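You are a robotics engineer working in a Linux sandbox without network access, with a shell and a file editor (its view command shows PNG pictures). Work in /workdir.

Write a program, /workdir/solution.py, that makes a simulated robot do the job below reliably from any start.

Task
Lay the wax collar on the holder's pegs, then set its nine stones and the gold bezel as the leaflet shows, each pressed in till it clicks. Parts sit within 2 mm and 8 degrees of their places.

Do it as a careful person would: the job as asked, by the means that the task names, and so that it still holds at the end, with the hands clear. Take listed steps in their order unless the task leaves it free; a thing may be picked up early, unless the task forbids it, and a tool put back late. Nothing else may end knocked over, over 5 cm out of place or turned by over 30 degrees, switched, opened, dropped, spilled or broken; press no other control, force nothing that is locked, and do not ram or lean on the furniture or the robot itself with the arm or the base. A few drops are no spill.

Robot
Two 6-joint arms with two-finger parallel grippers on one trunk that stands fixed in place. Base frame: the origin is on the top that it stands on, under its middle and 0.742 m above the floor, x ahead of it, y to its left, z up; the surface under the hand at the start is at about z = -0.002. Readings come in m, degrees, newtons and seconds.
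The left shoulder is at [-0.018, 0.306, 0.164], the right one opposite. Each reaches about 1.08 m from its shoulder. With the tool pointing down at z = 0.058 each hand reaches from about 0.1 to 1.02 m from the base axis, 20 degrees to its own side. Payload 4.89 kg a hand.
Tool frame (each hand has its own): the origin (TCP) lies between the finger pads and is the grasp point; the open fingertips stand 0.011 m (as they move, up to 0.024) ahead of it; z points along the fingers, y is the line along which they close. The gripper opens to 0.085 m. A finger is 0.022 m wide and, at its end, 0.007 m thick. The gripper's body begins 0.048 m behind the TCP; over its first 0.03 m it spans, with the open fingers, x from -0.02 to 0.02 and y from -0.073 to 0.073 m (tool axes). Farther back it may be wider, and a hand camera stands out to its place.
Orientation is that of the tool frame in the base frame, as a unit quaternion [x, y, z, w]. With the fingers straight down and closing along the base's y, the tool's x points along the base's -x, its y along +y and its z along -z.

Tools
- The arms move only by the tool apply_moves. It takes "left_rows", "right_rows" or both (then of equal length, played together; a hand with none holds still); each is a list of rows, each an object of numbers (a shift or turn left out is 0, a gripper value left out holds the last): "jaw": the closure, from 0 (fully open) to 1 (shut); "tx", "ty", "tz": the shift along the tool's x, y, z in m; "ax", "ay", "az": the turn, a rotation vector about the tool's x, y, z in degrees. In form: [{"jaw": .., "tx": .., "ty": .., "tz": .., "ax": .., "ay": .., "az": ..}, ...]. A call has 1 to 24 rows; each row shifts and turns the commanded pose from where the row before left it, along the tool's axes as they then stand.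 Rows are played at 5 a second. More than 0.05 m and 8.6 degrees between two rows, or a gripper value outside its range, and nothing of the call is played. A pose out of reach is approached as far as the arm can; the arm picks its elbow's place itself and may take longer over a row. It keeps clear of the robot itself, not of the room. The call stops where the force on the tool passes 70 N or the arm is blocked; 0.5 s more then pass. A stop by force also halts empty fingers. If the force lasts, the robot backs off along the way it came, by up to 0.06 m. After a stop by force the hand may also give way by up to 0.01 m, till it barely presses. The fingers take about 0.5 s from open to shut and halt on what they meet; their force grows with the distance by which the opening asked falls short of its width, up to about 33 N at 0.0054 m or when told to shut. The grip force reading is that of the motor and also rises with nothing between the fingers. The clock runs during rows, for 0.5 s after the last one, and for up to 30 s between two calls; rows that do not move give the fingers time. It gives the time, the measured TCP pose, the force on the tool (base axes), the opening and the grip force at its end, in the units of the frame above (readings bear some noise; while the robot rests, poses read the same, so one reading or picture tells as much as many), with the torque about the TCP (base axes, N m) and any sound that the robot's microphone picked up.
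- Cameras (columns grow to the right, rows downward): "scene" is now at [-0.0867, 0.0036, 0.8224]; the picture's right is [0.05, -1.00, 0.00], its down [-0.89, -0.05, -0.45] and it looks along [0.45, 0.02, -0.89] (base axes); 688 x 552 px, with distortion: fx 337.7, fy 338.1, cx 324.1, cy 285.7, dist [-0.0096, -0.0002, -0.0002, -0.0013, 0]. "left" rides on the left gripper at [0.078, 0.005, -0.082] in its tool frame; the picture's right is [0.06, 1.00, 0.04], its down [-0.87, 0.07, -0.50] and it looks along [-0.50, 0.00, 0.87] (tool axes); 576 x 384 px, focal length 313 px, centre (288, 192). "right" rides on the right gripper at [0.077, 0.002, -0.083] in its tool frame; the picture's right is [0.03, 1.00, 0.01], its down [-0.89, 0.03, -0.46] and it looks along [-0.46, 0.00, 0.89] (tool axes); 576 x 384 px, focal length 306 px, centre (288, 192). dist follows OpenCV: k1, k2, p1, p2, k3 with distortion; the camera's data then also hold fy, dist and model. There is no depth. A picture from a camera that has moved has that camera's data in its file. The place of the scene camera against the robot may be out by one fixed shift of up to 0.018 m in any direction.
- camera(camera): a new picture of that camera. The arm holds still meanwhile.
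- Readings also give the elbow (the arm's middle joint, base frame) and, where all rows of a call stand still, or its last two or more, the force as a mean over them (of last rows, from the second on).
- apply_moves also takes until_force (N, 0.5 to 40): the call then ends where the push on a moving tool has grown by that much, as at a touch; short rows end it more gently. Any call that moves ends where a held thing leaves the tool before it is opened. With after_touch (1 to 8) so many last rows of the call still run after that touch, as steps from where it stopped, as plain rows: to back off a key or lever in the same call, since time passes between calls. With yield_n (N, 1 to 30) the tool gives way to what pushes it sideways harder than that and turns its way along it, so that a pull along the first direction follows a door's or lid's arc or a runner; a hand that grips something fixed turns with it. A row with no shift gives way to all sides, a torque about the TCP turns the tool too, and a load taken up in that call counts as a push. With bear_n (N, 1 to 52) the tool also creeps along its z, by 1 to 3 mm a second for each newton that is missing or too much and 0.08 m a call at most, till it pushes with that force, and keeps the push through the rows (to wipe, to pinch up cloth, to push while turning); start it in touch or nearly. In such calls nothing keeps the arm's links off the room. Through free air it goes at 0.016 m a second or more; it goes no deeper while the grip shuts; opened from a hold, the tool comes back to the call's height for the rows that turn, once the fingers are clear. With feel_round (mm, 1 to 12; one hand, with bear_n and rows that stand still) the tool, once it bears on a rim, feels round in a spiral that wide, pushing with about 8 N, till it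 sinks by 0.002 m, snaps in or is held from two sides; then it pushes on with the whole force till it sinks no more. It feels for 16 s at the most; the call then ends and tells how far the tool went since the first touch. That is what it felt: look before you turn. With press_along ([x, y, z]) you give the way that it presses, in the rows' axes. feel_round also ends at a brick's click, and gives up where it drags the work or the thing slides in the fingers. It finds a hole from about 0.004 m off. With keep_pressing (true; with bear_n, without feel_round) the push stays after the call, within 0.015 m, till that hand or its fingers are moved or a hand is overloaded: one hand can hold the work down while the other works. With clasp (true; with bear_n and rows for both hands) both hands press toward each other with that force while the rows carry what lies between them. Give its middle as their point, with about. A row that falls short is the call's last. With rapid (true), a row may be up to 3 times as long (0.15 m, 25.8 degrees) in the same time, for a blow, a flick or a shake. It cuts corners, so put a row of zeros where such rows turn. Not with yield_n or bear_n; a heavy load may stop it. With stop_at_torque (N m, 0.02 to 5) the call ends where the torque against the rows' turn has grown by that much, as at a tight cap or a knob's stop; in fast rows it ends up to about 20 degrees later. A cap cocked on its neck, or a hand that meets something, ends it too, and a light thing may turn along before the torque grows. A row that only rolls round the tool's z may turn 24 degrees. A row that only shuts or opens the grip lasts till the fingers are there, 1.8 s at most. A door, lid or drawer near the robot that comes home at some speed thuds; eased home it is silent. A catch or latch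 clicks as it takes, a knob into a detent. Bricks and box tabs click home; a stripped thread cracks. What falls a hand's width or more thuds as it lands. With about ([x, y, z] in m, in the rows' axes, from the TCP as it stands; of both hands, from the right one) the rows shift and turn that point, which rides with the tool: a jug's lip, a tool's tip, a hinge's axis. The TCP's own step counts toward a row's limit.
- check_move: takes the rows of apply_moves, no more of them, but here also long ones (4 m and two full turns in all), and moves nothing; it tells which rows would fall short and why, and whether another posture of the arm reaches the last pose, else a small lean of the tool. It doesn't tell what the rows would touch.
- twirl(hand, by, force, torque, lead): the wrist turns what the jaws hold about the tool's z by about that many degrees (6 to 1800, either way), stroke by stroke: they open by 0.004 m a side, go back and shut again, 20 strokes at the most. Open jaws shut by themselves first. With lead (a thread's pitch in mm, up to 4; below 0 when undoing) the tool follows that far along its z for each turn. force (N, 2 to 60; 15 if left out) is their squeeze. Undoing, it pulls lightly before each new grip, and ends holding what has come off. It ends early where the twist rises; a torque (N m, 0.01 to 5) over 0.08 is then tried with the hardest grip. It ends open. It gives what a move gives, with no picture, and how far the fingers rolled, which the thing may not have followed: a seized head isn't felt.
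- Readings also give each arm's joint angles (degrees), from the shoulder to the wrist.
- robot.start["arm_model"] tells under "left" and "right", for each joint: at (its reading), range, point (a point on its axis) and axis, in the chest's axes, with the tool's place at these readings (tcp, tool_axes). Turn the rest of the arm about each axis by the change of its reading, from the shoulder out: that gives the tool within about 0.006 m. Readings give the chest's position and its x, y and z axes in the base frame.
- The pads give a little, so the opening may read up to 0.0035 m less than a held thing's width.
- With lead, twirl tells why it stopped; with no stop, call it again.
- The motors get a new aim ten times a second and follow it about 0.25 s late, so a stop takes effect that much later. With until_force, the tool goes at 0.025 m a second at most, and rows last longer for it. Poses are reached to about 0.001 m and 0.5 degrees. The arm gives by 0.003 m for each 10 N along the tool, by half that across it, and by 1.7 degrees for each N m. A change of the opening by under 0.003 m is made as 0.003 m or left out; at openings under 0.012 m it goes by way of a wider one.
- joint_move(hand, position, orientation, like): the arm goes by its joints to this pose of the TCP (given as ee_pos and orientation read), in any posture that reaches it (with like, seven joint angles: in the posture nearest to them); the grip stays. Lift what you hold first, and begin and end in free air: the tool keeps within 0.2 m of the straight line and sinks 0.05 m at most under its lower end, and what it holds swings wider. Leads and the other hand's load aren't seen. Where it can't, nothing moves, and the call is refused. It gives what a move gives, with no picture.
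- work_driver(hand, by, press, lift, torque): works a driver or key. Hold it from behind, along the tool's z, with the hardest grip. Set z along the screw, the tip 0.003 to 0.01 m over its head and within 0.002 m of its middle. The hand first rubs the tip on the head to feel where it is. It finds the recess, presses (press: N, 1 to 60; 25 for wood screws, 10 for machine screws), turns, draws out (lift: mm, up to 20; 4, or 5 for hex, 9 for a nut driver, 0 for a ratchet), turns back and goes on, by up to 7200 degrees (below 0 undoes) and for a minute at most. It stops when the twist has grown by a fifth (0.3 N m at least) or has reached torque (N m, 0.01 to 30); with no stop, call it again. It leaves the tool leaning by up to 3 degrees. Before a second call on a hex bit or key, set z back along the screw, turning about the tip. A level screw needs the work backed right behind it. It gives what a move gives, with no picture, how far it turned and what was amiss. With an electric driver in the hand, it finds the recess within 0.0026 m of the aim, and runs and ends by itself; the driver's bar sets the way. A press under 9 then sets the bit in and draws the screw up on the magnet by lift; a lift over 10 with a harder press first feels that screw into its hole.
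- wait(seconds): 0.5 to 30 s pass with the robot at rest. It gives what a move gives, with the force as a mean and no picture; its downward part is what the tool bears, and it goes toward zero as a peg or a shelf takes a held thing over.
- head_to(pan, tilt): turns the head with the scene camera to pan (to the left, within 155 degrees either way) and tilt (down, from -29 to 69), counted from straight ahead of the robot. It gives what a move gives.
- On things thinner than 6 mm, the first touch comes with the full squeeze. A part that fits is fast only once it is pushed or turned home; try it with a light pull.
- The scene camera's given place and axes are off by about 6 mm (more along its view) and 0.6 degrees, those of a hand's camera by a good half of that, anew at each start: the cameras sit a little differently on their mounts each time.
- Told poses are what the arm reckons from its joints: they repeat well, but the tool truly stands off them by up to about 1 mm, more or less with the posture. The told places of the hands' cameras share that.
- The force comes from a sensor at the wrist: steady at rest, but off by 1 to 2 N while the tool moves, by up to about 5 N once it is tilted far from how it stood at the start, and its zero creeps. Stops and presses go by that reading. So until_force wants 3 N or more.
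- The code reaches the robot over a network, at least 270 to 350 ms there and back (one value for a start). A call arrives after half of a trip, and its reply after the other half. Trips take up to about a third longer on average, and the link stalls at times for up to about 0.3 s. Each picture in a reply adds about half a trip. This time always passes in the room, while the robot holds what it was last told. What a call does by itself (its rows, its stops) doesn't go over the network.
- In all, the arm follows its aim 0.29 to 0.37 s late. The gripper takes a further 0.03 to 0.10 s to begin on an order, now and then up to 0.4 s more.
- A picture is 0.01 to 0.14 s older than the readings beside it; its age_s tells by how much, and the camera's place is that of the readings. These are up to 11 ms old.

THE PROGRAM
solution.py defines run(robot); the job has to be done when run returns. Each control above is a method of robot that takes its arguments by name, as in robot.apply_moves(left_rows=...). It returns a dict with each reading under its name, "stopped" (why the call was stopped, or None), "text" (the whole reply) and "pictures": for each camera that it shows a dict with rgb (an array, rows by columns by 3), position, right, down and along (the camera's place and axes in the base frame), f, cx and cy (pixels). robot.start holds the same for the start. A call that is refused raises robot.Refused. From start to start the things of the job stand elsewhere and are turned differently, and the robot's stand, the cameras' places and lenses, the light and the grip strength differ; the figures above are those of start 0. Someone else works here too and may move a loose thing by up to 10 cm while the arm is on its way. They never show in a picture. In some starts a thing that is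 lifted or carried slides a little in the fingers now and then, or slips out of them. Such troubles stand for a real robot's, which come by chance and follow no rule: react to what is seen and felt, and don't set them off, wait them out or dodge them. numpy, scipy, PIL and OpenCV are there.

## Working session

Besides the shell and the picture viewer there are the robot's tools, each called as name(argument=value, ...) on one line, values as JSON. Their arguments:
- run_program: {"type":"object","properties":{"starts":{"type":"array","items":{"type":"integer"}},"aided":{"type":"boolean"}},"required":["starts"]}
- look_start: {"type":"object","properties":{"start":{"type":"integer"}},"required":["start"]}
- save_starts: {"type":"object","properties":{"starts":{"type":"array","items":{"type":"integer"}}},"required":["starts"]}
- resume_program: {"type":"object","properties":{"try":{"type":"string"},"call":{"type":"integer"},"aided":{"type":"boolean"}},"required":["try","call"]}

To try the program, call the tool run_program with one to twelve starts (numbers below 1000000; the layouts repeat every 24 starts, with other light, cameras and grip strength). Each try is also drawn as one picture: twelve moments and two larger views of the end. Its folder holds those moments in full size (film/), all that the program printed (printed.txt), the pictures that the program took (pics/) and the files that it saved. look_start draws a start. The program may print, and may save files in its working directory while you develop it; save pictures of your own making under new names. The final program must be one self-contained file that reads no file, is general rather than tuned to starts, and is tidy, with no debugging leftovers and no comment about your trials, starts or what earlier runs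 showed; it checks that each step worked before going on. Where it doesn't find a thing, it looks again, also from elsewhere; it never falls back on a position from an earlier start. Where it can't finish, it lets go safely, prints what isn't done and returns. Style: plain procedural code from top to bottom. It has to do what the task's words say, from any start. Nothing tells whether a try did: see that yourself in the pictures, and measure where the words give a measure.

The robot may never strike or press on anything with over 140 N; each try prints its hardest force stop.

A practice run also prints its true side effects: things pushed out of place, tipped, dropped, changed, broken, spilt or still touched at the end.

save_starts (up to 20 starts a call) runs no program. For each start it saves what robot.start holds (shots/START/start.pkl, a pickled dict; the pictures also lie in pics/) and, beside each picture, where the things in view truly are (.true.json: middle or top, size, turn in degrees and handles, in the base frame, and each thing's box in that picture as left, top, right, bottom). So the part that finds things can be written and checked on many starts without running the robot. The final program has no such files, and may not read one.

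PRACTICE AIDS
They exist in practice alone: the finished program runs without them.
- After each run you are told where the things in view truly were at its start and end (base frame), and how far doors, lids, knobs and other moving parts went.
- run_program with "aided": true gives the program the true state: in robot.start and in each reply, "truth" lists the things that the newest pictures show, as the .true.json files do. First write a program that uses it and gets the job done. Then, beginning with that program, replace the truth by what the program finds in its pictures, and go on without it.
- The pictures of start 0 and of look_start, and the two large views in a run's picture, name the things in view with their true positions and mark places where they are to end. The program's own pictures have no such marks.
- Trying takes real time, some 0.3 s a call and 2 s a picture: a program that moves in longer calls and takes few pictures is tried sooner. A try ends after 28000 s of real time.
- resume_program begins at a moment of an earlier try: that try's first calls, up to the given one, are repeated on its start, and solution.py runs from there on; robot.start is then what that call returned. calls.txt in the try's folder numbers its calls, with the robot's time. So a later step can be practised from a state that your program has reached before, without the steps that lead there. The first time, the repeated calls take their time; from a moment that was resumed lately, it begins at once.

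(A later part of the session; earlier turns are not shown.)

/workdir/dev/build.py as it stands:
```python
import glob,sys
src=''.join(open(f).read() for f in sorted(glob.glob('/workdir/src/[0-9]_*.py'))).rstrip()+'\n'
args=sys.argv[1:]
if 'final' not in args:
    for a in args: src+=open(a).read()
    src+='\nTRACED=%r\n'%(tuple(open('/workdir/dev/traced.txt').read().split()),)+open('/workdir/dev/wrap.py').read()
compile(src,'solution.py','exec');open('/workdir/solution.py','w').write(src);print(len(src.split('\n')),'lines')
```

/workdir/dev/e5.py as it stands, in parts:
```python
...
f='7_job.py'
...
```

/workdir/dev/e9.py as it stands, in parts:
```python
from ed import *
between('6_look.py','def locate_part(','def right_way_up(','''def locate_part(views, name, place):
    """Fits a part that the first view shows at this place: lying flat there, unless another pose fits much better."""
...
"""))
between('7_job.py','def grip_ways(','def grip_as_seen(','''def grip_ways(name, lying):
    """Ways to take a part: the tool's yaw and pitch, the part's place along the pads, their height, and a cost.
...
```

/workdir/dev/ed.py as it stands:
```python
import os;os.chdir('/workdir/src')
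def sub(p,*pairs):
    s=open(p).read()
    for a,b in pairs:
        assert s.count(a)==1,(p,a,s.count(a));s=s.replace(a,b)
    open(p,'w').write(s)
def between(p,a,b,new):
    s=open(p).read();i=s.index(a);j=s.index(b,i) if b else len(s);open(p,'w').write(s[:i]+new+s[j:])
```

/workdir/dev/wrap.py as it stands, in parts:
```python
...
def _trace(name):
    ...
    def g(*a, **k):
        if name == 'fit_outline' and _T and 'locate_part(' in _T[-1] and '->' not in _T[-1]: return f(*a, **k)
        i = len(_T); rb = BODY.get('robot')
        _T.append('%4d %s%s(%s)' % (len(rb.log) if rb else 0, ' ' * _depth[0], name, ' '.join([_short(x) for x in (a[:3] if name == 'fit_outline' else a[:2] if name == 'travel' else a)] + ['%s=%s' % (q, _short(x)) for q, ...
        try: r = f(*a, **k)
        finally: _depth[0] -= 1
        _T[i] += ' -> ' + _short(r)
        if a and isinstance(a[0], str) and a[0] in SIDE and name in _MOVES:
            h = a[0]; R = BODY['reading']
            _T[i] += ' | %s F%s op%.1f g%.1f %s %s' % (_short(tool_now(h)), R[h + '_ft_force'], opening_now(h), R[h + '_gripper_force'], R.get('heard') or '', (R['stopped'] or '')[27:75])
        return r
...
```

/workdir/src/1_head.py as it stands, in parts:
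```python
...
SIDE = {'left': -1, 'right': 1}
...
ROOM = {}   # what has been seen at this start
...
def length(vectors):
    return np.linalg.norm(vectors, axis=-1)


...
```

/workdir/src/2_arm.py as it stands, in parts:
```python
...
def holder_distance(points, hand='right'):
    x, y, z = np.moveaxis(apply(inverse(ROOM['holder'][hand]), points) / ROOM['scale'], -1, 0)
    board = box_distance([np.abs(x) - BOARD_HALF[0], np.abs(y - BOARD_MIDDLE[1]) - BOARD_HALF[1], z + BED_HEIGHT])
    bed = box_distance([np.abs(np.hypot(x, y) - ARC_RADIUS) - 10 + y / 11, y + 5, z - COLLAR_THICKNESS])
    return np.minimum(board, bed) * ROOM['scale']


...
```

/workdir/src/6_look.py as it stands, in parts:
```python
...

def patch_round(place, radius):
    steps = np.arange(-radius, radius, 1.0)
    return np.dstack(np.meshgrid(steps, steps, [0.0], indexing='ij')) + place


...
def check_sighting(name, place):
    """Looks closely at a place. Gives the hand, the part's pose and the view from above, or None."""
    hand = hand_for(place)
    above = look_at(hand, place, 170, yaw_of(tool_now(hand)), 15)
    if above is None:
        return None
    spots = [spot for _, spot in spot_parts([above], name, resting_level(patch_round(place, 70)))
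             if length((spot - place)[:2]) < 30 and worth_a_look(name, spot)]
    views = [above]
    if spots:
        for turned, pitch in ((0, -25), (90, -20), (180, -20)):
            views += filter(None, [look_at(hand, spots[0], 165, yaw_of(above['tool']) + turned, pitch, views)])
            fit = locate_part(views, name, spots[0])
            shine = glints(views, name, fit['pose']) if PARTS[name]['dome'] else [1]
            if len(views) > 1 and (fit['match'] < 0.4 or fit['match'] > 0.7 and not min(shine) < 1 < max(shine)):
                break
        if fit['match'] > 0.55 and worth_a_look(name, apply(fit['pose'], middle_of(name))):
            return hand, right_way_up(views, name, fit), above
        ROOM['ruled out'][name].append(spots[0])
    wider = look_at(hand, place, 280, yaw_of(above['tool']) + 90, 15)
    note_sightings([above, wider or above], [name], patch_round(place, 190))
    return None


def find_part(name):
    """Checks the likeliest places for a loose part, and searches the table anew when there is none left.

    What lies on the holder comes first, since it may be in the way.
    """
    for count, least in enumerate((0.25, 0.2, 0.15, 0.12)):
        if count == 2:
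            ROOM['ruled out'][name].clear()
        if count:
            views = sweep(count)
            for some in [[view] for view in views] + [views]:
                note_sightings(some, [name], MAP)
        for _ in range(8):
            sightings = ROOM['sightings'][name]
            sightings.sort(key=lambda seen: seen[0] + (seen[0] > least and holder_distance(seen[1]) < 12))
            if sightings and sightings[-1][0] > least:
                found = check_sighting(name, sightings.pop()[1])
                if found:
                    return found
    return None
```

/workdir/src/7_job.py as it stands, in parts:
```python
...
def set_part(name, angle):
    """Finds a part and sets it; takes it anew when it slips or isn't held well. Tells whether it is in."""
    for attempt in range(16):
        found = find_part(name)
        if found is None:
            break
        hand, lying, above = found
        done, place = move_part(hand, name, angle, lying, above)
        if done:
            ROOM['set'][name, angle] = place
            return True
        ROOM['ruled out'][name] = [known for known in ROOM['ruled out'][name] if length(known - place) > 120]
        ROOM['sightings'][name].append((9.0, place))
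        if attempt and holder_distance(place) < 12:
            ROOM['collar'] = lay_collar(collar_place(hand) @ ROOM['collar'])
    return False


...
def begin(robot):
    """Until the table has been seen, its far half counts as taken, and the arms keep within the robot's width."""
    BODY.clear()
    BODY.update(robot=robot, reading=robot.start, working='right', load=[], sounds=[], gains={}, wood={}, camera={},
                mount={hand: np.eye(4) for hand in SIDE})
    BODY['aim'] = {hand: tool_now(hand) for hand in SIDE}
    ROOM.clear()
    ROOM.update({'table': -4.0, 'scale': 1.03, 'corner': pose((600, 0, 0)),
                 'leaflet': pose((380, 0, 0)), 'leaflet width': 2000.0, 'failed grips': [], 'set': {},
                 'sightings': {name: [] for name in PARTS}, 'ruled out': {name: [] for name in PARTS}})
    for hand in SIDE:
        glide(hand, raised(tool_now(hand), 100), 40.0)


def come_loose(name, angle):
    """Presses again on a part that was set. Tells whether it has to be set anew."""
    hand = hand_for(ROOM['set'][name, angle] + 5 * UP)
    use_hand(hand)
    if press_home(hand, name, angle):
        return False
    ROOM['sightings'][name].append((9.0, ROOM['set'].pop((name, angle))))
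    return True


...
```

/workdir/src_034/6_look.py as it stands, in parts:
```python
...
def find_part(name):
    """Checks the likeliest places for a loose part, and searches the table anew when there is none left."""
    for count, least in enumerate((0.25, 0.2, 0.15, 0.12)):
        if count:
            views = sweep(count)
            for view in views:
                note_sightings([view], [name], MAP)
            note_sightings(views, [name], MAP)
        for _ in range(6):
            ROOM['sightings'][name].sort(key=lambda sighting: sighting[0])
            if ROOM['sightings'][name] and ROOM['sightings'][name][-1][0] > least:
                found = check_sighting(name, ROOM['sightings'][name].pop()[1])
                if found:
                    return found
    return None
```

run_program(starts=[100,101,104,108,109,112,113,114,115,117,118,119], aided=true)

```text
start 100: the program ran to its end; ended at 4 s after 2 calls; force stops 0; side effects: none; picture: runs/036_start100/film.png
truly, at the start (base frame, m): wax collar model middle [0.315, 0.317, 0.009], turned -46.0 degrees; large oval stone middle [0.455, -0.353, -0.002], turned 141.0 degrees; square stone middle [0.257, -0.181, 0.004], turned -22.0 degrees; small oval stone middle [0.092, -0.002, -0.003], turned -28.0 degrees; small oval stone middle [0.424, -0.172, -0.003], turned -33.0 degrees; round stone middle [0.147, -0.132, -0.003], turned 60.0 degrees; round stone middle [0.41, -0.27, -0.003], turned 89.0 degrees; small round stone middle [0.409, -0.219, -0.003], turned -106.0 degrees; small round stone middle [0.434, 0.044, -0.003], turned 3.0 degrees; beaded bezel middle [0.26, -0.35, -0.004], turned 69.0 degrees; leaflet middle [0.599, 0.029, 0.126], turned -97.0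 degrees; shellac jar middle [0.611, -0.353, 0.045], turned -95.0 degrees; talc jar middle [0.523, -0.695, 0.045], turned -154.0 degrees; stone sorting board middle [0.299, -0.205, -0.005], turned -93.0 degrees
truly, at the end (base frame, m): wax collar model middle [0.315, 0.317, 0.009], turned -46.0 degrees; large oval stone middle [0.455, -0.353, -0.002], turned 141.0 degrees; square stone middle [0.257, -0.181, 0.004], turned -22.0 degrees; small oval stone middle [0.092, -0.002, -0.003], turned -28.0 degrees; small oval stone middle [0.424, -0.172, -0.003], turned -33.0 degrees; round stone middle [0.147, -0.132, -0.003], turned 60.0 degrees; round stone middle [0.41, -0.27, -0.003], turned 89.0 degrees; small round stone middle [0.409, -0.219, -0.003], turned -106.0 degrees; small round stone middle [0.434, 0.044, -0.003], turned 3.0 degrees; beaded bezel middle [0.26, -0.35, -0.004], turned 69.0 degrees; leaflet middle [0.599, 0.029, 0.126], turned -97.0 degrees; shellac jar middle [0.611, -0.353, 0.045], turned -95.0 degrees; talc jar middle [0.523, -0.695, 0.045], turned -154.0 degrees
Stopped: 'trail'
Traceback (most recent call last):
  File "solution.py", line 1591, in run
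    try: _run(p)
         ~~~~^^^
  File "solution.py", line 1543, in run
    park(hand)
    ~~~~^^^^^^
  File "solution.py", line 381, in park
    for earlier in BODY['trail'][hand][::-1][:12] + [goal, goal]:
                   ~~~~^^^^^^^^^
KeyError: 'trail'

calls 3 pictures 0 snaps 0 clock 3.9 cpu 0

start 101: the program ran to its end; ended at 4 s after 2 calls; force stops 0; side effects: none; picture: runs/036_start101/film.png
truly, at the start (base frame, m): wax collar model middle [0.259, 0.397, 0.016], turned 115.0 degrees; large oval stone middle [0.44, -0.354, 0.005], turned 25.0 degrees; square stone middle [0.158, -0.055, 0.005], turned 58.0 degrees; square stone middle [0.229, -0.011, 0.005], turned -132.0 degrees; small oval stone middle [0.123, -0.188, 0.005], turned 119.0 degrees; small oval stone middle [0.378, 0.04, 0.005], turned 143.0 degrees; round stone middle [0.405, -0.222, 0.005], turned -39.0 degrees; round stone middle [0.435, -0.275, 0.005], turned 80.0 degrees; beaded bezel middle [0.423, -0.139, 0.003], turned -44.0 degrees; shellac jar middle [0.641, -0.424, 0.046], turned -114.0 degrees; stone paper carton middle [0.673, 0.474, 0.035], turned -62.0 degrees; leaflet middle [0.587, -0.051, 0.131], turned -91.0 degrees; model rest middle [0.245, 0.388, 0.006], turned -74.0 degrees
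truly, at the end (base frame, m): wax collar model middle [0.259, 0.397, 0.016], turned 115.0 degrees; large oval stone middle [0.44, -0.354, 0.005], turned 25.0 degrees; square stone middle [0.158, -0.055, 0.005], turned 58.0 degrees; square stone middle [0.229, -0.011, 0.005], turned -132.0 degrees; small oval stone middle [0.123, -0.188, 0.005], turned 119.0 degrees; small oval stone middle [0.378, 0.04, 0.005], turned 143.0 degrees; round stone middle [0.405, -0.222, 0.005], turned -39.0 degrees; round stone middle [0.435, -0.275, 0.005], turned 80.0 degrees; beaded bezel middle [0.423, -0.139, 0.003], turned -44.0 degrees; shellac jar middle [0.641, -0.424, 0.046], turned -114.0 degrees; stone paper carton middle [0.673, 0.474, 0.035], turned -62.0 degrees; leaflet middle [0.587, -0.051, 0.131], turned -91.0 degrees
Stopped: 'trail'
Traceback (most recent call last):
  File "solution.py", line 1591, in run
    try: _run(p)
         ~~~~^^^
  File "solution.py", line 1543, in run
    park(hand)
    ~~~~^^^^^^
  File "solution.py", line 381, in park
    for earlier in BODY['trail'][hand][::-1][:12] + [goal, goal]:
                   ~~~~^^^^^^^^^
KeyError: 'trail'

calls 3 pictures 0 snaps 0 clock 3.8 cpu 0

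start 104: the program ran to its end; ended at 4 s after 2 calls; force stops 0; side effects: none; picture: runs/036_start104/film.png
truly, at the start (base frame, m): wax collar model middle [0.227, 0.285, 0.011], turned -106.0 degrees; large oval stone middle [0.156, 0.033, 0.001], turned -178.0 degrees; square stone middle [0.389, 0.089, 0.0], turned 44.0 degrees; square stone middle [0.359, -0.401, 0.0], turned -132.0 degrees; small oval stone middle [0.315, -0.12, 0.0], turned -171.0 degrees; small oval stone middle [0.439, -0.357, 0.0], turned -81.0 degrees; round stone middle [0.257, -0.284, 0.006], turned -137.0 degrees; round stone middle [0.413, 0.013, 0.0], turned 163.0 degrees; small round stone middle [0.429, 0.087, 0.0], turned -40.0 degrees; small round stone middle [0.158, -0.362, 0.006], turned 88.0 degrees; beaded bezel middle [0.097, -0.105, -0.002], turned -124.0 degrees; leaflet middle [0.561, 0.003, 0.119], turned -97.0 degrees; shellac jar middle [0.545, -0.459, 0.048], turned -81.0 degrees; stone sorting board middle [0.218, -0.269, -0.002], turned -86.0 degrees
truly, at the end (base frame, m): wax collar model middle [0.227, 0.285, 0.011], turned -106.0 degrees; large oval stone middle [0.156, 0.033, 0.001], turned -178.0 degrees; square stone middle [0.389, 0.089, 0.0], turned 44.0 degrees; square stone middle [0.359, -0.401, 0.0], turned -132.0 degrees; small oval stone middle [0.315, -0.12, 0.0], turned -171.0 degrees; small oval stone middle [0.439, -0.357, 0.0], turned -81.0 degrees; round stone middle [0.257, -0.284, 0.006], turned -137.0 degrees; round stone middle [0.413, 0.013, 0.0], turned 163.0 degrees; small round stone middle [0.429, 0.087, 0.0], turned -40.0 degrees; small round stone middle [0.158, -0.362, 0.006], turned 88.0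 degrees; beaded bezel middle [0.097, -0.105, -0.002], turned -124.0 degrees; leaflet middle [0.561, 0.003, 0.119], turned -97.0 degrees; shellac jar middle [0.545, -0.459, 0.048], turned -81.0 degrees
Stopped: 'trail'
Traceback (most recent call last):
  File "solution.py", line 1591, in run
    try: _run(p)
         ~~~~^^^
  File "solution.py", line 1543, in run
    park(hand)
    ~~~~^^^^^^
  File "solution.py", line 381, in park
    for earlier in BODY['trail'][hand][::-1][:12] + [goal, goal]:
                   ~~~~^^^^^^^^^
KeyError: 'trail'

calls 3 pictures 0 snaps 0 clock 3.8 cpu 0

start 108: the program ran to its end; ended at 4 s after 2 calls; force stops 0; side effects: none; picture: runs/036_start108/film.png
truly, at the start (base frame, m): wax collar model middle [0.334, 0.238, 0.01], turned 85.0 degrees; large oval stone middle [0.332, -0.317, 0.005], turned -93.0 degrees; square stone middle [0.201, -0.061, -0.002], turned 119.0 degrees; square stone middle [0.166, -0.063, -0.002], turned 101.0 degrees; small oval stone middle [0.381, -0.044, -0.002], turned -18.0 degrees; small oval stone middle [0.499, -0.229, -0.002], turned 52.0 degrees; round stone middle [0.313, -0.415, -0.002], turned 105.0 degrees; small round stone middle [0.357, -0.335, 0.004], turned -164.0 degrees; small round stone middle [0.39, -0.1, -0.002], turned 170.0 degrees; beaded bezel middle [0.334, -0.159, -0.004], turned 152.0 degrees; leaflet middle [0.545, 0.039, 0.132], turned -84.0 degrees; shellac jar middle [0.64, -0.521, 0.043], turned -91.0 degrees; model rest middle [0.326, 0.236, 0.0], turned -91.0 degrees; talc jar middle [0.59, -0.802, 0.043], turned -78.0 degrees; stone sorting board middle [0.291, -0.296, -0.004], turned -85.0 degrees
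truly, at the end (base frame, m): wax collar model middle [0.334, 0.238, 0.01], turned 85.0 degrees; large oval stone middle [0.332, -0.317, 0.005], turned -93.0 degrees; square stone middle [0.201, -0.061, -0.002], turned 119.0 degrees; square stone middle [0.166, -0.063, -0.002], turned 101.0 degrees; small oval stone middle [0.381, -0.044, -0.002], turned -18.0 degrees; small oval stone middle [0.499, -0.229, -0.002], turned 52.0 degrees; round stone middle [0.313, -0.415, -0.002], turned 105.0 degrees; small round stone middle [0.357, -0.335, 0.004], turned -164.0 degrees; small round stone middle [0.39, -0.1, -0.002], turned 170.0 degrees; beaded bezel middle [0.334, -0.159, -0.004], turned 152.0 degrees; leaflet middle [0.545, 0.039, 0.132], turned -84.0 degrees; shellac jar middle [0.64, -0.521, 0.043], turned -91.0 degrees
Stopped: 'trail'
Traceback (most recent call last):
  File "solution.py", line 1591, in run
    try: _run(p)
         ~~~~^^^
  File "solution.py", line 1543, in run
    park(hand)
    ~~~~^^^^^^
  File "solution.py", line 381, in park
    for earlier in BODY['trail'][hand][::-1][:12] + [goal, goal]:
                   ~~~~^^^^^^^^^
KeyError: 'trail'

calls 3 pictures 0 snaps 0 clock 3.9 cpu 0

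start 109: the program ran to its end; ended at 4 s after 2 calls; force stops 0; side effects: none; picture: runs/036_start109/film.png
truly, at the start (base frame, m): wax collar model middle [0.214, 0.294, 0.01], turned -84.0 degrees; large oval stone middle [0.136, 0.017, -0.001], turned -108.0 degrees; square stone middle [0.352, -0.134, -0.002], turned 158.0 degrees; square stone middle [0.185, 0.023, -0.002], turned 116.0 degrees; small oval stone middle [0.114, -0.108, -0.002], turned 81.0 degrees; small oval stone middle [0.204, -0.045, -0.002], turned -146.0 degrees; round stone middle [0.229, -0.139, -0.002], turned -129.0 degrees; round stone middle [0.393, -0.127, -0.002], turned 11.0 degrees; small round stone middle [0.217, -0.107, -0.002], turned -148.0 degrees; small round stone middle [0.431, -0.239, -0.002], turned 139.0 degrees; beaded bezel middle [0.588, -0.233, -0.003], turned -123.0 degrees; shellac jar middle [0.652, -0.377, 0.041], turned -133.0 degrees; leaflet middle [0.559, 0.042, 0.118], turned -77.0 degrees; stone sorting board middle [0.321, -0.278, -0.004], turned -94.0 degrees
truly, at the end (base frame, m): wax collar model middle [0.214, 0.294, 0.01], turned -84.0 degrees; large oval stone middle [0.136, 0.017, -0.001], turned -108.0 degrees; square stone middle [0.352, -0.134, -0.002], turned 158.0 degrees; square stone middle [0.185, 0.023, -0.002], turned 116.0 degrees; small oval stone middle [0.114, -0.108, -0.002], turned 81.0 degrees; small oval stone middle [0.204, -0.045, -0.002], turned -146.0 degrees; round stone middle [0.229, -0.139, -0.002], turned -129.0 degrees; round stone middle [0.393, -0.127, -0.002], turned 11.0 degrees; small round stone middle [0.217, -0.107, -0.002], turned -148.0 degrees; small round stone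 middle [0.431, -0.239, -0.002], turned 139.0 degrees; beaded bezel middle [0.588, -0.233, -0.003], turned -123.0 degrees; shellac jar middle [0.652, -0.377, 0.041], turned -133.0 degrees; leaflet middle [0.559, 0.042, 0.118], turned -77.0 degrees
Stopped: 'trail'
Traceback (most recent call last):
  File "solution.py", line 1591, in run
    try: _run(p)
         ~~~~^^^
  File "solution.py", line 1543, in run
    park(hand)
    ~~~~^^^^^^
  File "solution.py", line 381, in park
    for earlier in BODY['trail'][hand][::-1][:12] + [goal, goal]:
                   ~~~~^^^^^^^^^
KeyError: 'trail'

calls 3 pictures 0 snaps 0 clock 3.8 cpu 0

start 112: the program ran to its end; ended at 4 s after 2 calls; force stops 0; side effects: none; picture: runs/036_start112/film.png
truly, at the start (base frame, m): wax collar model middle [0.219, 0.304, 0.014], turned -171.0 degrees; large oval stone middle [0.46, -0.411, 0.003], turned 90.0 degrees; square stone middle [0.435, -0.285, 0.003], turned 117.0 degrees; square stone middle [0.367, -0.14, 0.003], turned -90.0 degrees; small oval stone middle [0.186, -0.024, 0.003], turned 0.0 degrees; round stone middle [0.394, -0.016, 0.003], turned 59.0 degrees; round stone middle [0.388, 0.088, 0.003], turned -18.0 degrees; small round stone middle [0.163, -0.155, 0.003], turned -136.0 degrees; beaded bezel middle [0.272, -0.315, 0.007], turned -92.0 degrees; leaflet middle [0.56, -0.015, 0.137], turned -88.0 degrees; shellac jar middle [0.632, -0.458, 0.049], turned -154.0 degrees; talc jar middle [0.645, -0.761, 0.049], turned -146.0 degrees
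truly, at the end (base frame, m): wax collar model middle [0.219, 0.304, 0.014], turned -171.0 degrees; large oval stone middle [0.46, -0.411, 0.003], turned 90.0 degrees; square stone middle [0.435, -0.285, 0.003], turned 117.0 degrees; square stone middle [0.367, -0.14, 0.003], turned -90.0 degrees; small oval stone middle [0.186, -0.024, 0.003], turned 0.0 degrees; round stone middle [0.394, -0.016, 0.003], turned 59.0 degrees; round stone middle [0.388, 0.088, 0.003], turned -18.0 degrees; small round stone middle [0.163, -0.155, 0.003], turned -136.0 degrees; beaded bezel middle [0.272, -0.315, 0.007], turned -92.0 degrees; leaflet middle [0.56, -0.015, 0.137], turned -88.0 degrees; shellac jar middle [0.632, -0.458, 0.049], turned -154.0 degrees; talc jar middle [0.645, -0.761, 0.049], turned -146.0 degrees
Stopped: 'trail'
Traceback (most recent call last):
  File "solution.py", line 1591, in run
    try: _run(p)
         ~~~~^^^
  File "solution.py", line 1543, in run
    park(hand)
    ~~~~^^^^^^
  File "solution.py", line 381, in park
    for earlier in BODY['trail'][hand][::-1][:12] + [goal, goal]:
                   ~~~~^^^^^^^^^
KeyError: 'trail'

calls 3 pictures 0 snaps 0 clock 3.8 cpu 0

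start 113: the program ran to its end; ended at 4 s after 2 calls; force stops 0; side effects: none; picture: runs/036_start113/film.png
truly, at the start (base frame, m): wax collar model middle [0.242, 0.344, 0.013], turned 117.0 degrees; large oval stone middle [0.224, -0.009, 0.002], turned -20.0 degrees; square stone middle [0.141, -0.143, 0.001], turned -94.0 degrees; square stone middle [0.207, 0.06, 0.001], turned -119.0 degrees; small oval stone middle [0.339, -0.302, 0.001], turned 119.0 degrees; small oval stone middle [0.26, -0.132, 0.001], turned 177.0 degrees; round stone middle [0.429, 0.069, 0.001], turned -141.0 degrees; small round stone middle [0.231, -0.263, 0.001], turned -49.0 degrees; small round stone middle [0.378, -0.405, 0.001], turned 63.0 degrees; beaded bezel middle [0.446, -0.071, 0.0], turned 24.0 degrees; leaflet middle [0.582, 0.123, 0.138], turned -81.0 degrees; shellac jar middle [0.686, -0.296, 0.047], turned -137.0 degrees; stone sorting board middle [0.44, -0.267, -0.001], turned -87.0 degrees; talc jar middle [0.753, -0.709, 0.047], turned -132.0 degrees
truly, at the end (base frame, m): wax collar model middle [0.242, 0.344, 0.013], turned 117.0 degrees; large oval stone middle [0.224, -0.009, 0.002], turned -20.0 degrees; square stone middle [0.141, -0.143, 0.001], turned -94.0 degrees; square stone middle [0.207, 0.06, 0.001], turned -119.0 degrees; small oval stone middle [0.339, -0.302, 0.001], turned 119.0 degrees; small oval stone middle [0.26, -0.132, 0.001], turned 177.0 degrees; round stone middle [0.429, 0.069, 0.001], turned -141.0 degrees; small round stone middle [0.231, -0.263, 0.001], turned -49.0 degrees; small round stone middle [0.378, -0.405, 0.001], turned 63.0 degrees; beaded bezel middle [0.446, -0.071, 0.0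], turned 24.0 degrees; leaflet middle [0.582, 0.123, 0.138], turned -81.0 degrees
Stopped: 'trail'
Traceback (most recent call last):
  File "solution.py", line 1591, in run
    try: _run(p)
         ~~~~^^^
  File "solution.py", line 1543, in run
    park(hand)
    ~~~~^^^^^^
  File "solution.py", line 381, in park
    for earlier in BODY['trail'][hand][::-1][:12] + [goal, goal]:
                   ~~~~^^^^^^^^^
KeyError: 'trail'

calls 3 pictures 0 snaps 0 clock 3.8 cpu 0

start 114: the program ran to its end; ended at 4 s after 2 calls; force stops 0; side effects: none; picture: runs/036_start114/film.png
truly, at the start (base frame, m): wax collar model middle [0.321, 0.337, 0.015], turned -93.0 degrees; large oval stone middle [0.46, -0.252, 0.004], turned 45.0 degrees; square stone middle [0.366, -0.02, 0.004], turned -86.0 degrees; square stone middle [0.378, -0.331, 0.004], turned -127.0 degrees; small oval stone middle [0.097, -0.242, 0.004], turned -164.0 degrees; small oval stone middle [0.115, 0.107, 0.004], turned 9.0 degrees; round stone middle [0.23, -0.361, 0.004], turned 110.0 degrees; round stone middle [0.158, -0.014, 0.004], turned 62.0 degrees; small round stone middle [0.126, 0.048, 0.004], turned 146.0 degrees; small round stone middle [0.238, -0.169, 0.01], turned 40.0 degrees; beaded bezel middle [0.444, -0.196, 0.002], turned -83.0 degrees; leaflet middle [0.523, 0.099, 0.13], turned -101.0 degrees; shellac jar middle [0.613, -0.364, 0.048], turned -46.0 degrees; stone sorting board middle [0.281, -0.208, 0.001], turned -101.0 degrees
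truly, at the end (base frame, m): wax collar model middle [0.321, 0.337, 0.015], turned -93.0 degrees; large oval stone middle [0.46, -0.252, 0.004], turned 45.0 degrees; square stone middle [0.366, -0.02, 0.004], turned -86.0 degrees; square stone middle [0.378, -0.331, 0.004], turned -127.0 degrees; small oval stone middle [0.097, -0.242, 0.004], turned -164.0 degrees; small oval stone middle [0.115, 0.107, 0.004], turned 9.0 degrees; round stone middle [0.23, -0.361, 0.004], turned 110.0 degrees; round stone middle [0.158, -0.014, 0.004], turned 62.0 degrees; small round stone middle [0.126, 0.048, 0.004], turned 146.0 degrees; small round stone middle [0.238, -0.169, 0.01], turned 40.0 degrees; beaded bezel middle [0.444, -0.196, 0.002], turned -83.0 degrees; leaflet middle [0.523, 0.099, 0.13], turned -101.0 degrees; shellac jar middle [0.613, -0.364, 0.048], turned -46.0 degrees
Stopped: 'trail'
Traceback (most recent call last):
  File "solution.py", line 1591, in run
    try: _run(p)
         ~~~~^^^
  File "solution.py", line 1543, in run
    park(hand)
    ~~~~^^^^^^
  File "solution.py", line 381, in park
    for earlier in BODY['trail'][hand][::-1][:12] + [goal, goal]:
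                   ~~~~^^^^^^^^^
KeyError: 'trail'

calls 3 pictures 0 snaps 0 clock 3.9 cpu 0

start 115: the program ran to its end; ended at 4 s after 2 calls; force stops 0; side effects: none; picture: runs/036_start115/film.png
truly, at the start (base frame, m): large oval stone middle [0.437, -0.337, -0.001], turned -168.0 degrees; square stone middle [0.285, -0.259, 0.005], turned 178.0 degrees; square stone middle [0.504, -0.204, -0.001], turned 62.0 degrees; small oval stone middle [0.361, -0.3, 0.005], turned -99.0 degrees; round stone middle [0.42, -0.416, -0.001], turned -141.0 degrees; round stone middle [0.323, -0.422, -0.001], turned 43.0 degrees; small round stone middle [0.513, -0.273, -0.001], turned 17.0 degrees; small round stone middle [0.429, -0.239, -0.001], turned -4.0 degrees; beaded bezel middle [0.381, -0.125, -0.003], turned 69.0 degrees; leaflet middle [0.517, 0.087, 0.127], turned -83.0 degrees; shellac jar middle [0.635, -0.362, 0.045], turned -149.0 degrees; talc jar middle [0.654, -0.732, 0.045], turned -141.0 degrees; stone sorting board middle [0.318, -0.242, -0.004], turned -94.0 degrees
truly, at the end (base frame, m): large oval stone middle [0.437, -0.337, -0.001], turned -168.0 degrees; square stone middle [0.285, -0.259, 0.005], turned 178.0 degrees; square stone middle [0.504, -0.204, -0.001], turned 62.0 degrees; small oval stone middle [0.361, -0.3, 0.005], turned -99.0 degrees; round stone middle [0.42, -0.416, -0.001], turned -141.0 degrees; round stone middle [0.323, -0.422, -0.001], turned 43.0 degrees; small round stone middle [0.513, -0.273, -0.001], turned 17.0 degrees; small round stone middle [0.429, -0.239, -0.001], turned -4.0 degrees; beaded bezel middle [0.381, -0.125, -0.003], turned 69.0 degrees; leaflet middle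 [0.517, 0.087, 0.127], turned -83.0 degrees; shellac jar middle [0.635, -0.362, 0.045], turned -149.0 degrees
Stopped: 'trail'
Traceback (most recent call last):
  File "solution.py", line 1591, in run
    try: _run(p)
         ~~~~^^^
  File "solution.py", line 1543, in run
    park(hand)
    ~~~~^^^^^^
  File "solution.py", line 381, in park
    for earlier in BODY['trail'][hand][::-1][:12] + [goal, goal]:
                   ~~~~^^^^^^^^^
KeyError: 'trail'

calls 3 pictures 0 snaps 0 clock 3.9 cpu 0

start 117: the program ran to its end; ended at 4 s after 2 calls; force stops 0; side effects: none; picture: runs/036_start117/film.png
truly, at the start (base frame, m): wax collar model middle [0.36, 0.377, 0.014], turned -142.0 degrees; large oval stone middle [0.411, 0.132, 0.003], turned 87.0 degrees; square stone middle [0.235, 0.004, 0.003], turned -48.0 degrees; square stone middle [0.301, -0.164, 0.009], turned 173.0 degrees; small oval stone middle [0.177, -0.076, 0.003], turned -140.0 degrees; small oval stone middle [0.452, -0.391, 0.003], turned -167.0 degrees; round stone middle [0.433, -0.163, 0.003], turned 48.0 degrees; round stone middle [0.491, -0.352, 0.003], turned 142.0 degrees; small round stone middle [0.21, 0.085, 0.003], turned 19.0 degrees; small round stone middle [0.066, -0.128, 0.003], turned 40.0 degrees; beaded bezel middle [0.263, -0.327, 0.007], turned -166.0 degrees; leaflet middle [0.58, 0.143, 0.137], turned -98.0 degrees; shellac jar middle [0.662, -0.44, 0.046], turned -149.0 degrees; model rest middle [0.36, 0.376, 0.004], turned -129.0 degrees; stone paper carton middle [0.618, 0.54, 0.03], turned -152.0 degrees
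truly, at the end (base frame, m): wax collar model middle [0.36, 0.377, 0.014], turned -142.0 degrees; large oval stone middle [0.411, 0.132, 0.003], turned 87.0 degrees; square stone middle [0.235, 0.004, 0.003], turned -48.0 degrees; square stone middle [0.301, -0.164, 0.009], turned 173.0 degrees; small oval stone middle [0.177, -0.076, 0.003], turned -140.0 degrees; small oval stone middle [0.452, -0.391, 0.003], turned -167.0 degrees; round stone middle [0.433, -0.163, 0.003], turned 48.0 degrees; round stone middle [0.491, -0.352, 0.003], turned 142.0 degrees; small round stone middle [0.21, 0.085, 0.003], turned 19.0 degrees; small round stone middle [0.066, -0.128, 0.003], turned 40.0 degrees; beaded bezel middle [0.263, -0.327, 0.007], turned -166.0 degrees; leaflet middle [0.58, 0.143, 0.137], turned -98.0 degrees; shellac jar middle [0.662, -0.44, 0.046], turned -149.0 degrees; model rest middle [0.36, 0.376, 0.004], turned -129.0 degrees
Stopped: 'trail'
Traceback (most recent call last):
  File "solution.py", line 1591, in run
    try: _run(p)
         ~~~~^^^
  File "solution.py", line 1543, in run
    park(hand)
    ~~~~^^^^^^
  File "solution.py", line 381, in park
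    for earlier in BODY['trail'][hand][::-1][:12] + [goal, goal]:
                   ~~~~^^^^^^^^^
KeyError: 'trail'

calls 3 pictures 0 snaps 0 clock 3.8 cpu 0

start 118: the program ran to its end; ended at 4 s after 2 calls; force stops 0; side effects: none; picture: runs/036_start118/film.png
truly, at the start (base frame, m): wax collar model middle [0.282, 0.279, 0.012], turned -86.0 degrees; large oval stone middle [0.22, -0.322, 0.0], turned 42.0 degrees; square stone middle [0.405, -0.293, 0.005], turned -27.0 degrees; square stone middle [0.251, -0.176, 0.0], turned -99.0 degrees; small oval stone middle [0.32, 0.124, 0.0], turned -158.0 degrees; small oval stone middle [0.397, -0.447, 0.0], turned -12.0 degrees; round stone middle [0.254, -0.245, 0.0], turned -68.0 degrees; round stone middle [0.439, -0.161, 0.0], turned 139.0 degrees; small round stone middle [0.43, -0.003, 0.0], turned -128.0 degrees; small round stone middle [0.448, -0.35, 0.005], turned 179.0 degrees; beaded bezel middle [0.244, -0.381, -0.002], turned 22.0 degrees; leaflet middle [0.558, 0.103, 0.138], turned -84.0 degrees; stone sorting board middle [0.407, -0.316, -0.003], turned -87.0 degrees; shellac jar middle [0.751, -0.421, 0.046], turned -135.0 degrees
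truly, at the end (base frame, m): wax collar model middle [0.282, 0.279, 0.012], turned -86.0 degrees; large oval stone middle [0.22, -0.322, 0.0], turned 42.0 degrees; square stone middle [0.405, -0.293, 0.005], turned -27.0 degrees; square stone middle [0.251, -0.176, 0.0], turned -99.0 degrees; small oval stone middle [0.32, 0.124, 0.0], turned -158.0 degrees; small oval stone middle [0.397, -0.447, 0.0], turned -12.0 degrees; round stone middle [0.254, -0.245, 0.0], turned -68.0 degrees; round stone middle [0.439, -0.161, 0.0], turned 139.0 degrees; small round stone middle [0.43, -0.003, 0.0], turned -128.0 degrees; small round stone middle [0.448, -0.35, 0.005], turned 179.0 degrees; beaded bezel middle [0.244, -0.381, -0.002], turned 22.0 degrees; leaflet middle [0.558, 0.103, 0.138], turned -84.0 degrees; stone sorting board middle [0.407, -0.316, -0.003], turned -87.0 degrees; shellac jar middle [0.751, -0.421, 0.046], turned -135.0 degrees
Stopped: 'trail'
Traceback (most recent call last):
  File "solution.py", line 1591, in run
    try: _run(p)
         ~~~~^^^
  File "solution.py", line 1543, in run
    park(hand)
    ~~~~^^^^^^
  File "solution.py", line 381, in park
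    for earlier in BODY['trail'][hand][::-1][:12] + [goal, goal]:
                   ~~~~^^^^^^^^^
KeyError: 'trail'

calls 3 pictures 0 snaps 0 clock 3.8 cpu 0

start 119: the program ran to its end; ended at 4 s after 2 calls; force stops 0; side effects: none; picture: runs/036_start119/film.png
truly, at the start (base frame, m): wax collar model middle [0.299, 0.372, 0.016], turned -85.0 degrees; large oval stone middle [0.218, 0.173, 0.005], turned -139.0 degrees; square stone middle [0.338, -0.099, 0.01], turned -31.0 degrees; square stone middle [0.23, 0.099, 0.005], turned 10.0 degrees; small oval stone middle [0.474, 0.102, 0.005], turned 79.0 degrees; small oval stone middle [0.394, -0.099, 0.01], turned 84.0 degrees; round stone middle [0.122, -0.142, 0.005], turned 160.0 degrees; round stone middle [0.19, -0.268, 0.005], turned 90.0 degrees; small round stone middle [0.372, -0.166, 0.01], turned -38.0 degrees; small round stone middle [0.323, -0.332, 0.005], turned -143.0 degrees; beaded bezel middle [0.449, -0.219, 0.003], turned 103.0 degrees; leaflet middle [0.598, 0.14, 0.127], turned -96.0 degrees; shellac jar middle [0.616, -0.327, 0.05], turned -123.0 degrees; stone sorting board middle [0.324, -0.164, 0.002], turned -98.0 degrees; model rest middle [0.295, 0.375, 0.006], turned -90.0 degrees
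truly, at the end (base frame, m): wax collar model middle [0.299, 0.372, 0.016], turned -85.0 degrees; large oval stone middle [0.218, 0.173, 0.005], turned -139.0 degrees; square stone middle [0.338, -0.099, 0.01], turned -31.0 degrees; square stone middle [0.23, 0.099, 0.005], turned 10.0 degrees; small oval stone middle [0.474, 0.102, 0.005], turned 79.0 degrees; small oval stone middle [0.394, -0.099, 0.01], turned 84.0 degrees; round stone middle [0.122, -0.142, 0.005], turned 160.0 degrees; round stone middle [0.19, -0.268, 0.005], turned 90.0 degrees; small round stone middle [0.372, -0.166, 0.01], turned -38.0 degrees; small round stone middle [0.323, -0.332, 0.005], turned -143.0 degrees; beaded bezel middle [0.449, -0.219, 0.003], turned 103.0 degrees; leaflet middle [0.598, 0.14, 0.127], turned -96.0 degrees; shellac jar middle [0.616, -0.327, 0.05], turned -123.0 degrees
Stopped: 'trail'
Traceback (most recent call last):
  File "solution.py", line 1591, in run
    try: _run(p)
         ~~~~^^^
  File "solution.py", line 1543, in run
    park(hand)
    ~~~~^^^^^^
  File "solution.py", line 381, in park
    for earlier in BODY['trail'][hand][::-1][:12] + [goal, goal]:
                   ~~~~^^^^^^^^^
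KeyError: 'trail'

calls 3 pictures 0 snaps 0 clock 3.7 cpu 0
```

```bash
cd /workdir/dev && python - <<'E'
from ed import *
sub('7_job.py',("                mount={hand: np.eye(4) for hand in SIDE})","                mount={hand: np.eye(4) for hand in SIDE}, trail={hand: [] for hand in SIDE})"))
sub('../dev/wrap.py',("        try: r = f(*a, **k)\n","        try: r = f(*a, **k)\n        except Exception as e:\n            if not hasattr(e, 'shown'): e.shown = print(_tb.format_exc()[-500:])\n            raise\n"))
E
python build.py
```

```text
1599 lines
```

run_program(starts=[100], aided=true)

```text
start 100: the program ran to its end; ended at 1008 s after 505 calls; force stops 0; side effects: none; picture: runs/037_start100/film.png
truly, at the start (base frame, m): wax collar model middle [0.315, 0.317, 0.009], turned -46.0 degrees; large oval stone middle [0.455, -0.353, -0.002], turned 141.0 degrees; square stone middle [0.257, -0.181, 0.004], turned -22.0 degrees; small oval stone middle [0.092, -0.002, -0.003], turned -28.0 degrees; small oval stone middle [0.424, -0.172, -0.003], turned -33.0 degrees; round stone middle [0.147, -0.132, -0.003], turned 60.0 degrees; round stone middle [0.41, -0.27, -0.003], turned 89.0 degrees; small round stone middle [0.409, -0.219, -0.003], turned -106.0 degrees; small round stone middle [0.434, 0.044, -0.003], turned 3.0 degrees; beaded bezel middle [0.26, -0.35, -0.004], turned 69.0 degrees; leaflet middle [0.599, 0.029, 0.126], turned -97.0 degrees; shellac jar middle [0.611, -0.353, 0.045], turned -95.0 degrees; talc jar middle [0.523, -0.695, 0.045], turned -154.0 degrees; stone sorting board middle [0.299, -0.205, -0.005], turned -93.0 degrees
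truly, at the end (base frame, m): wax collar model middle [0.311, 0.072, 0.025], turned -96.0 degrees; large oval stone middle [0.278, 0.076, 0.031], turned -96.0 degrees; square stone middle [0.257, -0.181, 0.004], turned -22.0 degrees; square stone middle [0.14, -0.345, -0.003], turned 103.0 degrees; small oval stone middle [0.092, -0.002, -0.003], turned -28.0 degrees; small oval stone middle [0.424, -0.172, -0.003], turned -33.0 degrees; round stone middle [0.147, -0.132, -0.003], turned 60.0 degrees; small round stone middle [0.409, -0.219, -0.003], turned -106.0 degrees; small round stone middle [0.434, 0.044, -0.003], turned 3.0 degrees; beaded bezel middle [0.26, -0.35, -0.004], turned 69.0 degrees
Not done: gold bezel, square stone, square stone, small oval stone, small oval stone, round stone, round stone, small round stone, small round stone
calls 506 pictures 142 snaps 1 clock 1007.5 cpu 108
```

```bash
cd /workdir/dev && python dig.py -a 037_start100 | cut -c1-900; grep -n "set_part(gold" -A14 ../runs/037_start100/trace.txt | cut -c1-200
```

```text
129: 135 set_part(gold bezel 0.00) -> False
130- 135  check_sighting(gold bezel [352.0, 152.0, 29.96]) -> None
131- 135   look_at(right [352.0, 152.0, 29.96] 170 83.84 15) -> view
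132- 135    open_to(right 0) -> None | <277.6 74.7 80.6 y83.8 t0.7> F[0.3, 0.0, 0.0] op0.0 g55.1  
133- 136    travel(right <361.2 204.5 107.2 y83.8 t15.0>) -> True | <360.5 204.1 107.4 y83.6 t14.8> F[-0.3, -0.6, 0.5] op0.0 g55.4  
134- 139   spot_parts((view) gold bezel [..]) -> ((0.37 [381.0, 167.0, 14.83]) (0.20 [282.0, 82.0, 29.96]) (0.20 [347.0, 154.0, 29.96]))
135- 139   look_at(right [347.0, 154.0, 29.96] 165 83.64 -25 (view)) -> view
136- 139    travel(right <350.0 147.9 119.1 y83.6 t25.0>) -> True | <350.2 147.5 119.7 y83.7 t24.7> F[-0.5, -0.1, 0.9] op0.0 g55.0  
137- 142   locate_part((view view) gold bezel [347.0, 154.0, 29.96]) -> {pose:<345.5 154.5 15.7 y-23.0 t0.0> scale:1.05 match:0.34 leeway:0}
138- 142   look_at(right [352.0, 152.0, 29.96] 280 173.64 15) -> view
139- 142    travel(right <297.6 162.0 219.2 y173.6 t15.0>) -> True | <298.0 161.9 218.6 y173.5 t14.9> F[1.0, -1.2, -0.5] op0.0 g55.7  
140- 145   spot_parts((view view) gold bezel [..]) -> (11)
141- 145  check_sighting(gold bezel [335.0, -21.0, 29.96]) -> None
142- 145   look_at(right [335.0, -21.0, 29.96] 170 173.51 15) -> view
143- 145    travel(right <282.5 -11.3 106.7 y173.5 t15.0>) -> True | <282.7 -11.0 106.9 y173.5 t14.9> F[0.8, -1.2, -0.2] op0.0 g55.4  Traceback (most recent call last):
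  File "/workdir/dev/dig.py", line 34, in <module>
    for d in sorted(glob.glob('/workdir/runs/'+a),key=lambda d:int(d.split('start')[-1])): go(d)
                                                                                           ~~^^^
  File "/workdir/dev/dig.py", line 16, in go
    elif f=='locate_part': cur+=' f'+mt[1][1:]+('' if ' t0.0' in r else '/T'+re.search(r' t(\d+)',r)[1])
                                     ~~^^^
TypeError: 'NoneType' object is not subscriptable
```

```bash
cd /workdir/dev && sed -i 's/match:(\\S+?)\\}/match:([0-9.]+)/' dig.py; grep "check_sighting(gold" ../runs/037_start100/trace.txt | sed 's/.*\[//; s/\].*//' | tr '\n' ';'; grep "spot_parts.*gold" ../runs/037_start100/trace.txt | head -30 | cut -c1-220 | tail -22
```

```text
352.0, 152.0, 29.96;335.0, -21.0, 29.96;254.0, 26.0, 14.83;380.0, 172.0, 14.83;265.0, 128.0, 14.83;334.0, -20.0, 29.96;254.0, 26.0, 14.83;380.0, 172.0, 14.83;278.0, 76.0, 29.96;382.0, 173.0, 14.83;254.0, 33.0, 14.83;380.0, 170.0, 14.83;254.0, 26.0, 14.83;312.0, 158.0, 29.96;255.0, 26.0, 14.83;304.0, 192.0, -0.31;272.0, 194.0, 14.83;312.0, -34.0, 14.83;356.0, -35.0, 14.83;266.0, 129.0, 14.83;379.0, 171.0, 14.83;284.0, 77.0, 29.96;380.0, 166.0, 14.83;254.0, 26.0, 14.83;316.0, -34.0, 14.83;267.0, 89.0, 29.96;313.0, -34.0, 14.83;264.0, 125.0, 14.83;333.0, 176.0, 14.83;280.0, 73.0, 29.96;312.0, -34.0, 14.83;333.0, 177.0, 14.83; 176   spot_parts((view view) gold bezel [..]) -> (11)
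 179   spot_parts((view) gold bezel [..]) -> ((0.38 [281.0, 75.0, 29.96]))
 182   spot_parts((view view) gold bezel [..]) -> (10)
 185   spot_parts((view) gold bezel [..]) -> ((0.44 [356.0, -35.0, 14.83]) (0.22 [319.0, -12.0, 29.96]))
 192   spot_parts((view view) gold bezel [..]) -> ((0.43 [254.0, 26.0, 14.83]) (0.41 [356.0, -35.0, 14.83]) (0.38 [265.0, 127.0, 14.83]) (0.32 [288.0, 74.0, 29.96]) (0.25 [319.0, -12.0, 29.96]) (0.23 [251.0, -24.0, 14.83
 195   spot_parts((view) gold bezel [..]) -> ((0.60 [289.0, 88.0, 29.96]) (0.15 [307.0, -1.0, 29.96]))
 198   spot_parts((view view) gold bezel [..]) -> (7)
 201   spot_parts((view) gold bezel [..]) -> ((0.28 [359.0, 158.0, 29.96]))
 204   spot_parts((view view) gold bezel [..]) -> (11)
 232  spot_parts((view) gold bezel [..]) -> (12)
 232  spot_parts((view) gold bezel [..]) -> (11)
 232  spot_parts((view) gold bezel [..]) -> ((0.73 [260.0, -350.0, -0.31]) (0.23 [562.0, -586.0, -0.31]) (0.14 [48.0, -534.0, -0.31]))
 232  spot_parts((view) gold bezel [..]) -> ((1.00 [260.0, -348.0, -0.31]) (0.22 [356.0, -560.0, -0.31]) (0.20 [110.0, -534.0, -0.31]))
 232  spot_parts((view) gold bezel [..]) -> (8)
 232  spot_parts((view) gold bezel [..]) -> (17)
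 232  spot_parts((view) gold bezel [..]) -> ((0.27 [298.0, 388.0, -0.31]) (0.15 [290.0, 272.0, -0.31]) (0.15 [266.0, 134.0, 14.83]) (0.13 [266.0, 302.0, -0.31]))
 232  spot_parts((view) gold bezel [..]) -> ((0.15 [378.0, 280.0, -0.31]) (0.15 [254.0, 68.0, 14.83]))
 232  spot_parts((8) gold bezel [..]) -> (12)
 235   spot_parts((view) gold bezel [..]) -> ((0.42 [265.0, 86.0, 29.96]) (0.38 [256.0, 18.0, 14.83]) (0.35 [271.0, 137.0, 14.83]))
 241   spot_parts((view view) gold bezel [..]) -> (8)
 244   spot_parts((view) gold bezel [..]) -> ((0.28 [358.0, 158.0, 29.96]))
 247   spot_parts((view view) gold bezel [..]) -> (12)
```

```bash
cd /workdir/dev && python - <<'E'
from ed import *
sub('6_look.py',
('''none left.

    What lies on the holder comes first, since it may be in the way.
    """''','''none left."""'''),
("key=lambda seen: seen[0] + (seen[0] > least and holder_distance(seen[1]) < 12))","key=lambda sighting: sighting[0])"),
("""        ROOM['ruled out'][name].append(spots[0])
""","""    ROOM['ruled out'][name].append(spots[0] if spots else place)
"""))
sub('7_job.py',("""        ROOM['ruled out'][name] = [known for known in ROOM['ruled out'][name] if length(known - place) > 120]
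        ROOM['sightings'][name].append((9.0, place))
""","""        look_there_first(name, place)
"""),("    ROOM['sightings'][name].append((9.0, ROOM['set'].pop((name, angle))))\n","    look_there_first(name, ROOM['set'].pop((name, angle)))\n"))
sub('6_look.py',("def patch_round(",'''def look_there_first(name, place):
    """Notes that a part has come to lie near this place. It goes before its twin, since it may be in the way."""
    ROOM['ruled out'][name] = [known for known in ROOM['ruled out'][name] if length(known - place) > 120]
    ROOM['sightings'][name] = [(min(score, 0.45), other) for score, other in ROOM['sightings'][name]] + [(9.0, place)]


def patch_round('''))
E
python build.py
```

```text
1601 lines
```

run_program(starts=[100,101], aided=true)

```text
start 100: the program ran to its end; ended at 685 s after 369 calls; force stops 0; side effects: none; picture: runs/038_start100/film.png
truly, at the start (base frame, m): wax collar model middle [0.315, 0.317, 0.009], turned -46.0 degrees; large oval stone middle [0.455, -0.353, -0.002], turned 141.0 degrees; square stone middle [0.257, -0.181, 0.004], turned -22.0 degrees; small oval stone middle [0.092, -0.002, -0.003], turned -28.0 degrees; small oval stone middle [0.424, -0.172, -0.003], turned -33.0 degrees; round stone middle [0.147, -0.132, -0.003], turned 60.0 degrees; round stone middle [0.41, -0.27, -0.003], turned 89.0 degrees; small round stone middle [0.409, -0.219, -0.003], turned -106.0 degrees; small round stone middle [0.434, 0.044, -0.003], turned 3.0 degrees; beaded bezel middle [0.26, -0.35, -0.004], turned 69.0 degrees; leaflet middle [0.599, 0.029, 0.126], turned -97.0 degrees; shellac jar middle [0.611, -0.353, 0.045], turned -95.0 degrees; talc jar middle [0.523, -0.695, 0.045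], turned -154.0 degrees; stone sorting board middle [0.299, -0.205, -0.005], turned -93.0 degrees
truly, at the end (base frame, m): wax collar model middle [0.312, 0.073, 0.025], turned -96.0 degrees; large oval stone middle [0.279, 0.077, 0.031], turned -97.0 degrees; square stone middle [0.14, -0.345, -0.003], turned 103.0 degrees; small oval stone middle [0.092, -0.002, -0.003], turned -28.0 degrees; round stone middle [0.147, -0.132, -0.003], turned 60.0 degrees; small round stone middle [0.434, 0.044, -0.003], turned 3.0 degrees; beaded bezel middle [0.279, 0.077, 0.029], turned 84.0 degrees
Not done: square stone, square stone, small oval stone, small oval stone, round stone, round stone, small round stone, small round stone
calls 370 pictures 66 snaps 2 clock 684.9 cpu 65

start 101: the program ran to its end; ended at 149 s after 90 calls; force stops 0; side effects: none; picture: runs/038_start101/film.png
truly, at the start (base frame, m): wax collar model middle [0.259, 0.397, 0.016], turned 115.0 degrees; large oval stone middle [0.44, -0.354, 0.005], turned 25.0 degrees; square stone middle [0.158, -0.055, 0.005], turned 58.0 degrees; square stone middle [0.229, -0.011, 0.005], turned -132.0 degrees; small oval stone middle [0.123, -0.188, 0.005], turned 119.0 degrees; small oval stone middle [0.378, 0.04, 0.005], turned 143.0 degrees; round stone middle [0.405, -0.222, 0.005], turned -39.0 degrees; round stone middle [0.435, -0.275, 0.005], turned 80.0 degrees; beaded bezel middle [0.423, -0.139, 0.003], turned -44.0 degrees; shellac jar middle [0.641, -0.424, 0.046], turned -114.0 degrees; stone paper carton middle [0.673, 0.474, 0.035], turned -62.0 degrees; leaflet middle [0.587, -0.051, 0.131], turned -91.0 degrees; model rest middle [0.245, 0.388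, 0.006], turned -74.0 degrees
truly, at the end (base frame, m): wax collar model middle [0.259, 0.397, 0.016], turned 115.0 degrees; large oval stone middle [0.44, -0.354, 0.005], turned 25.0 degrees; square stone middle [0.158, -0.055, 0.005], turned 58.0 degrees; square stone middle [0.229, -0.011, 0.005], turned -132.0 degrees; small oval stone middle [0.123, -0.188, 0.005], turned 119.0 degrees; small oval stone middle [0.378, 0.04, 0.005], turned 143.0 degrees; round stone middle [0.405, -0.222, 0.005], turned -39.0 degrees; small round stone middle [0.394, 0.08, 0.005], turned 119.0 degrees; beaded bezel middle [0.423, -0.139, 0.003], turned -44.0 degrees
Stopped: the leaflet, the holder or the collar is nowhere to be seen
Not done: wax collar, large oval stone, gold bezel, square stone, square stone, small oval stone, small oval stone, round stone, round stone, small round stone, small round stone
calls 91 pictures 24 snaps 0 clock 148.7 cpu 5
```

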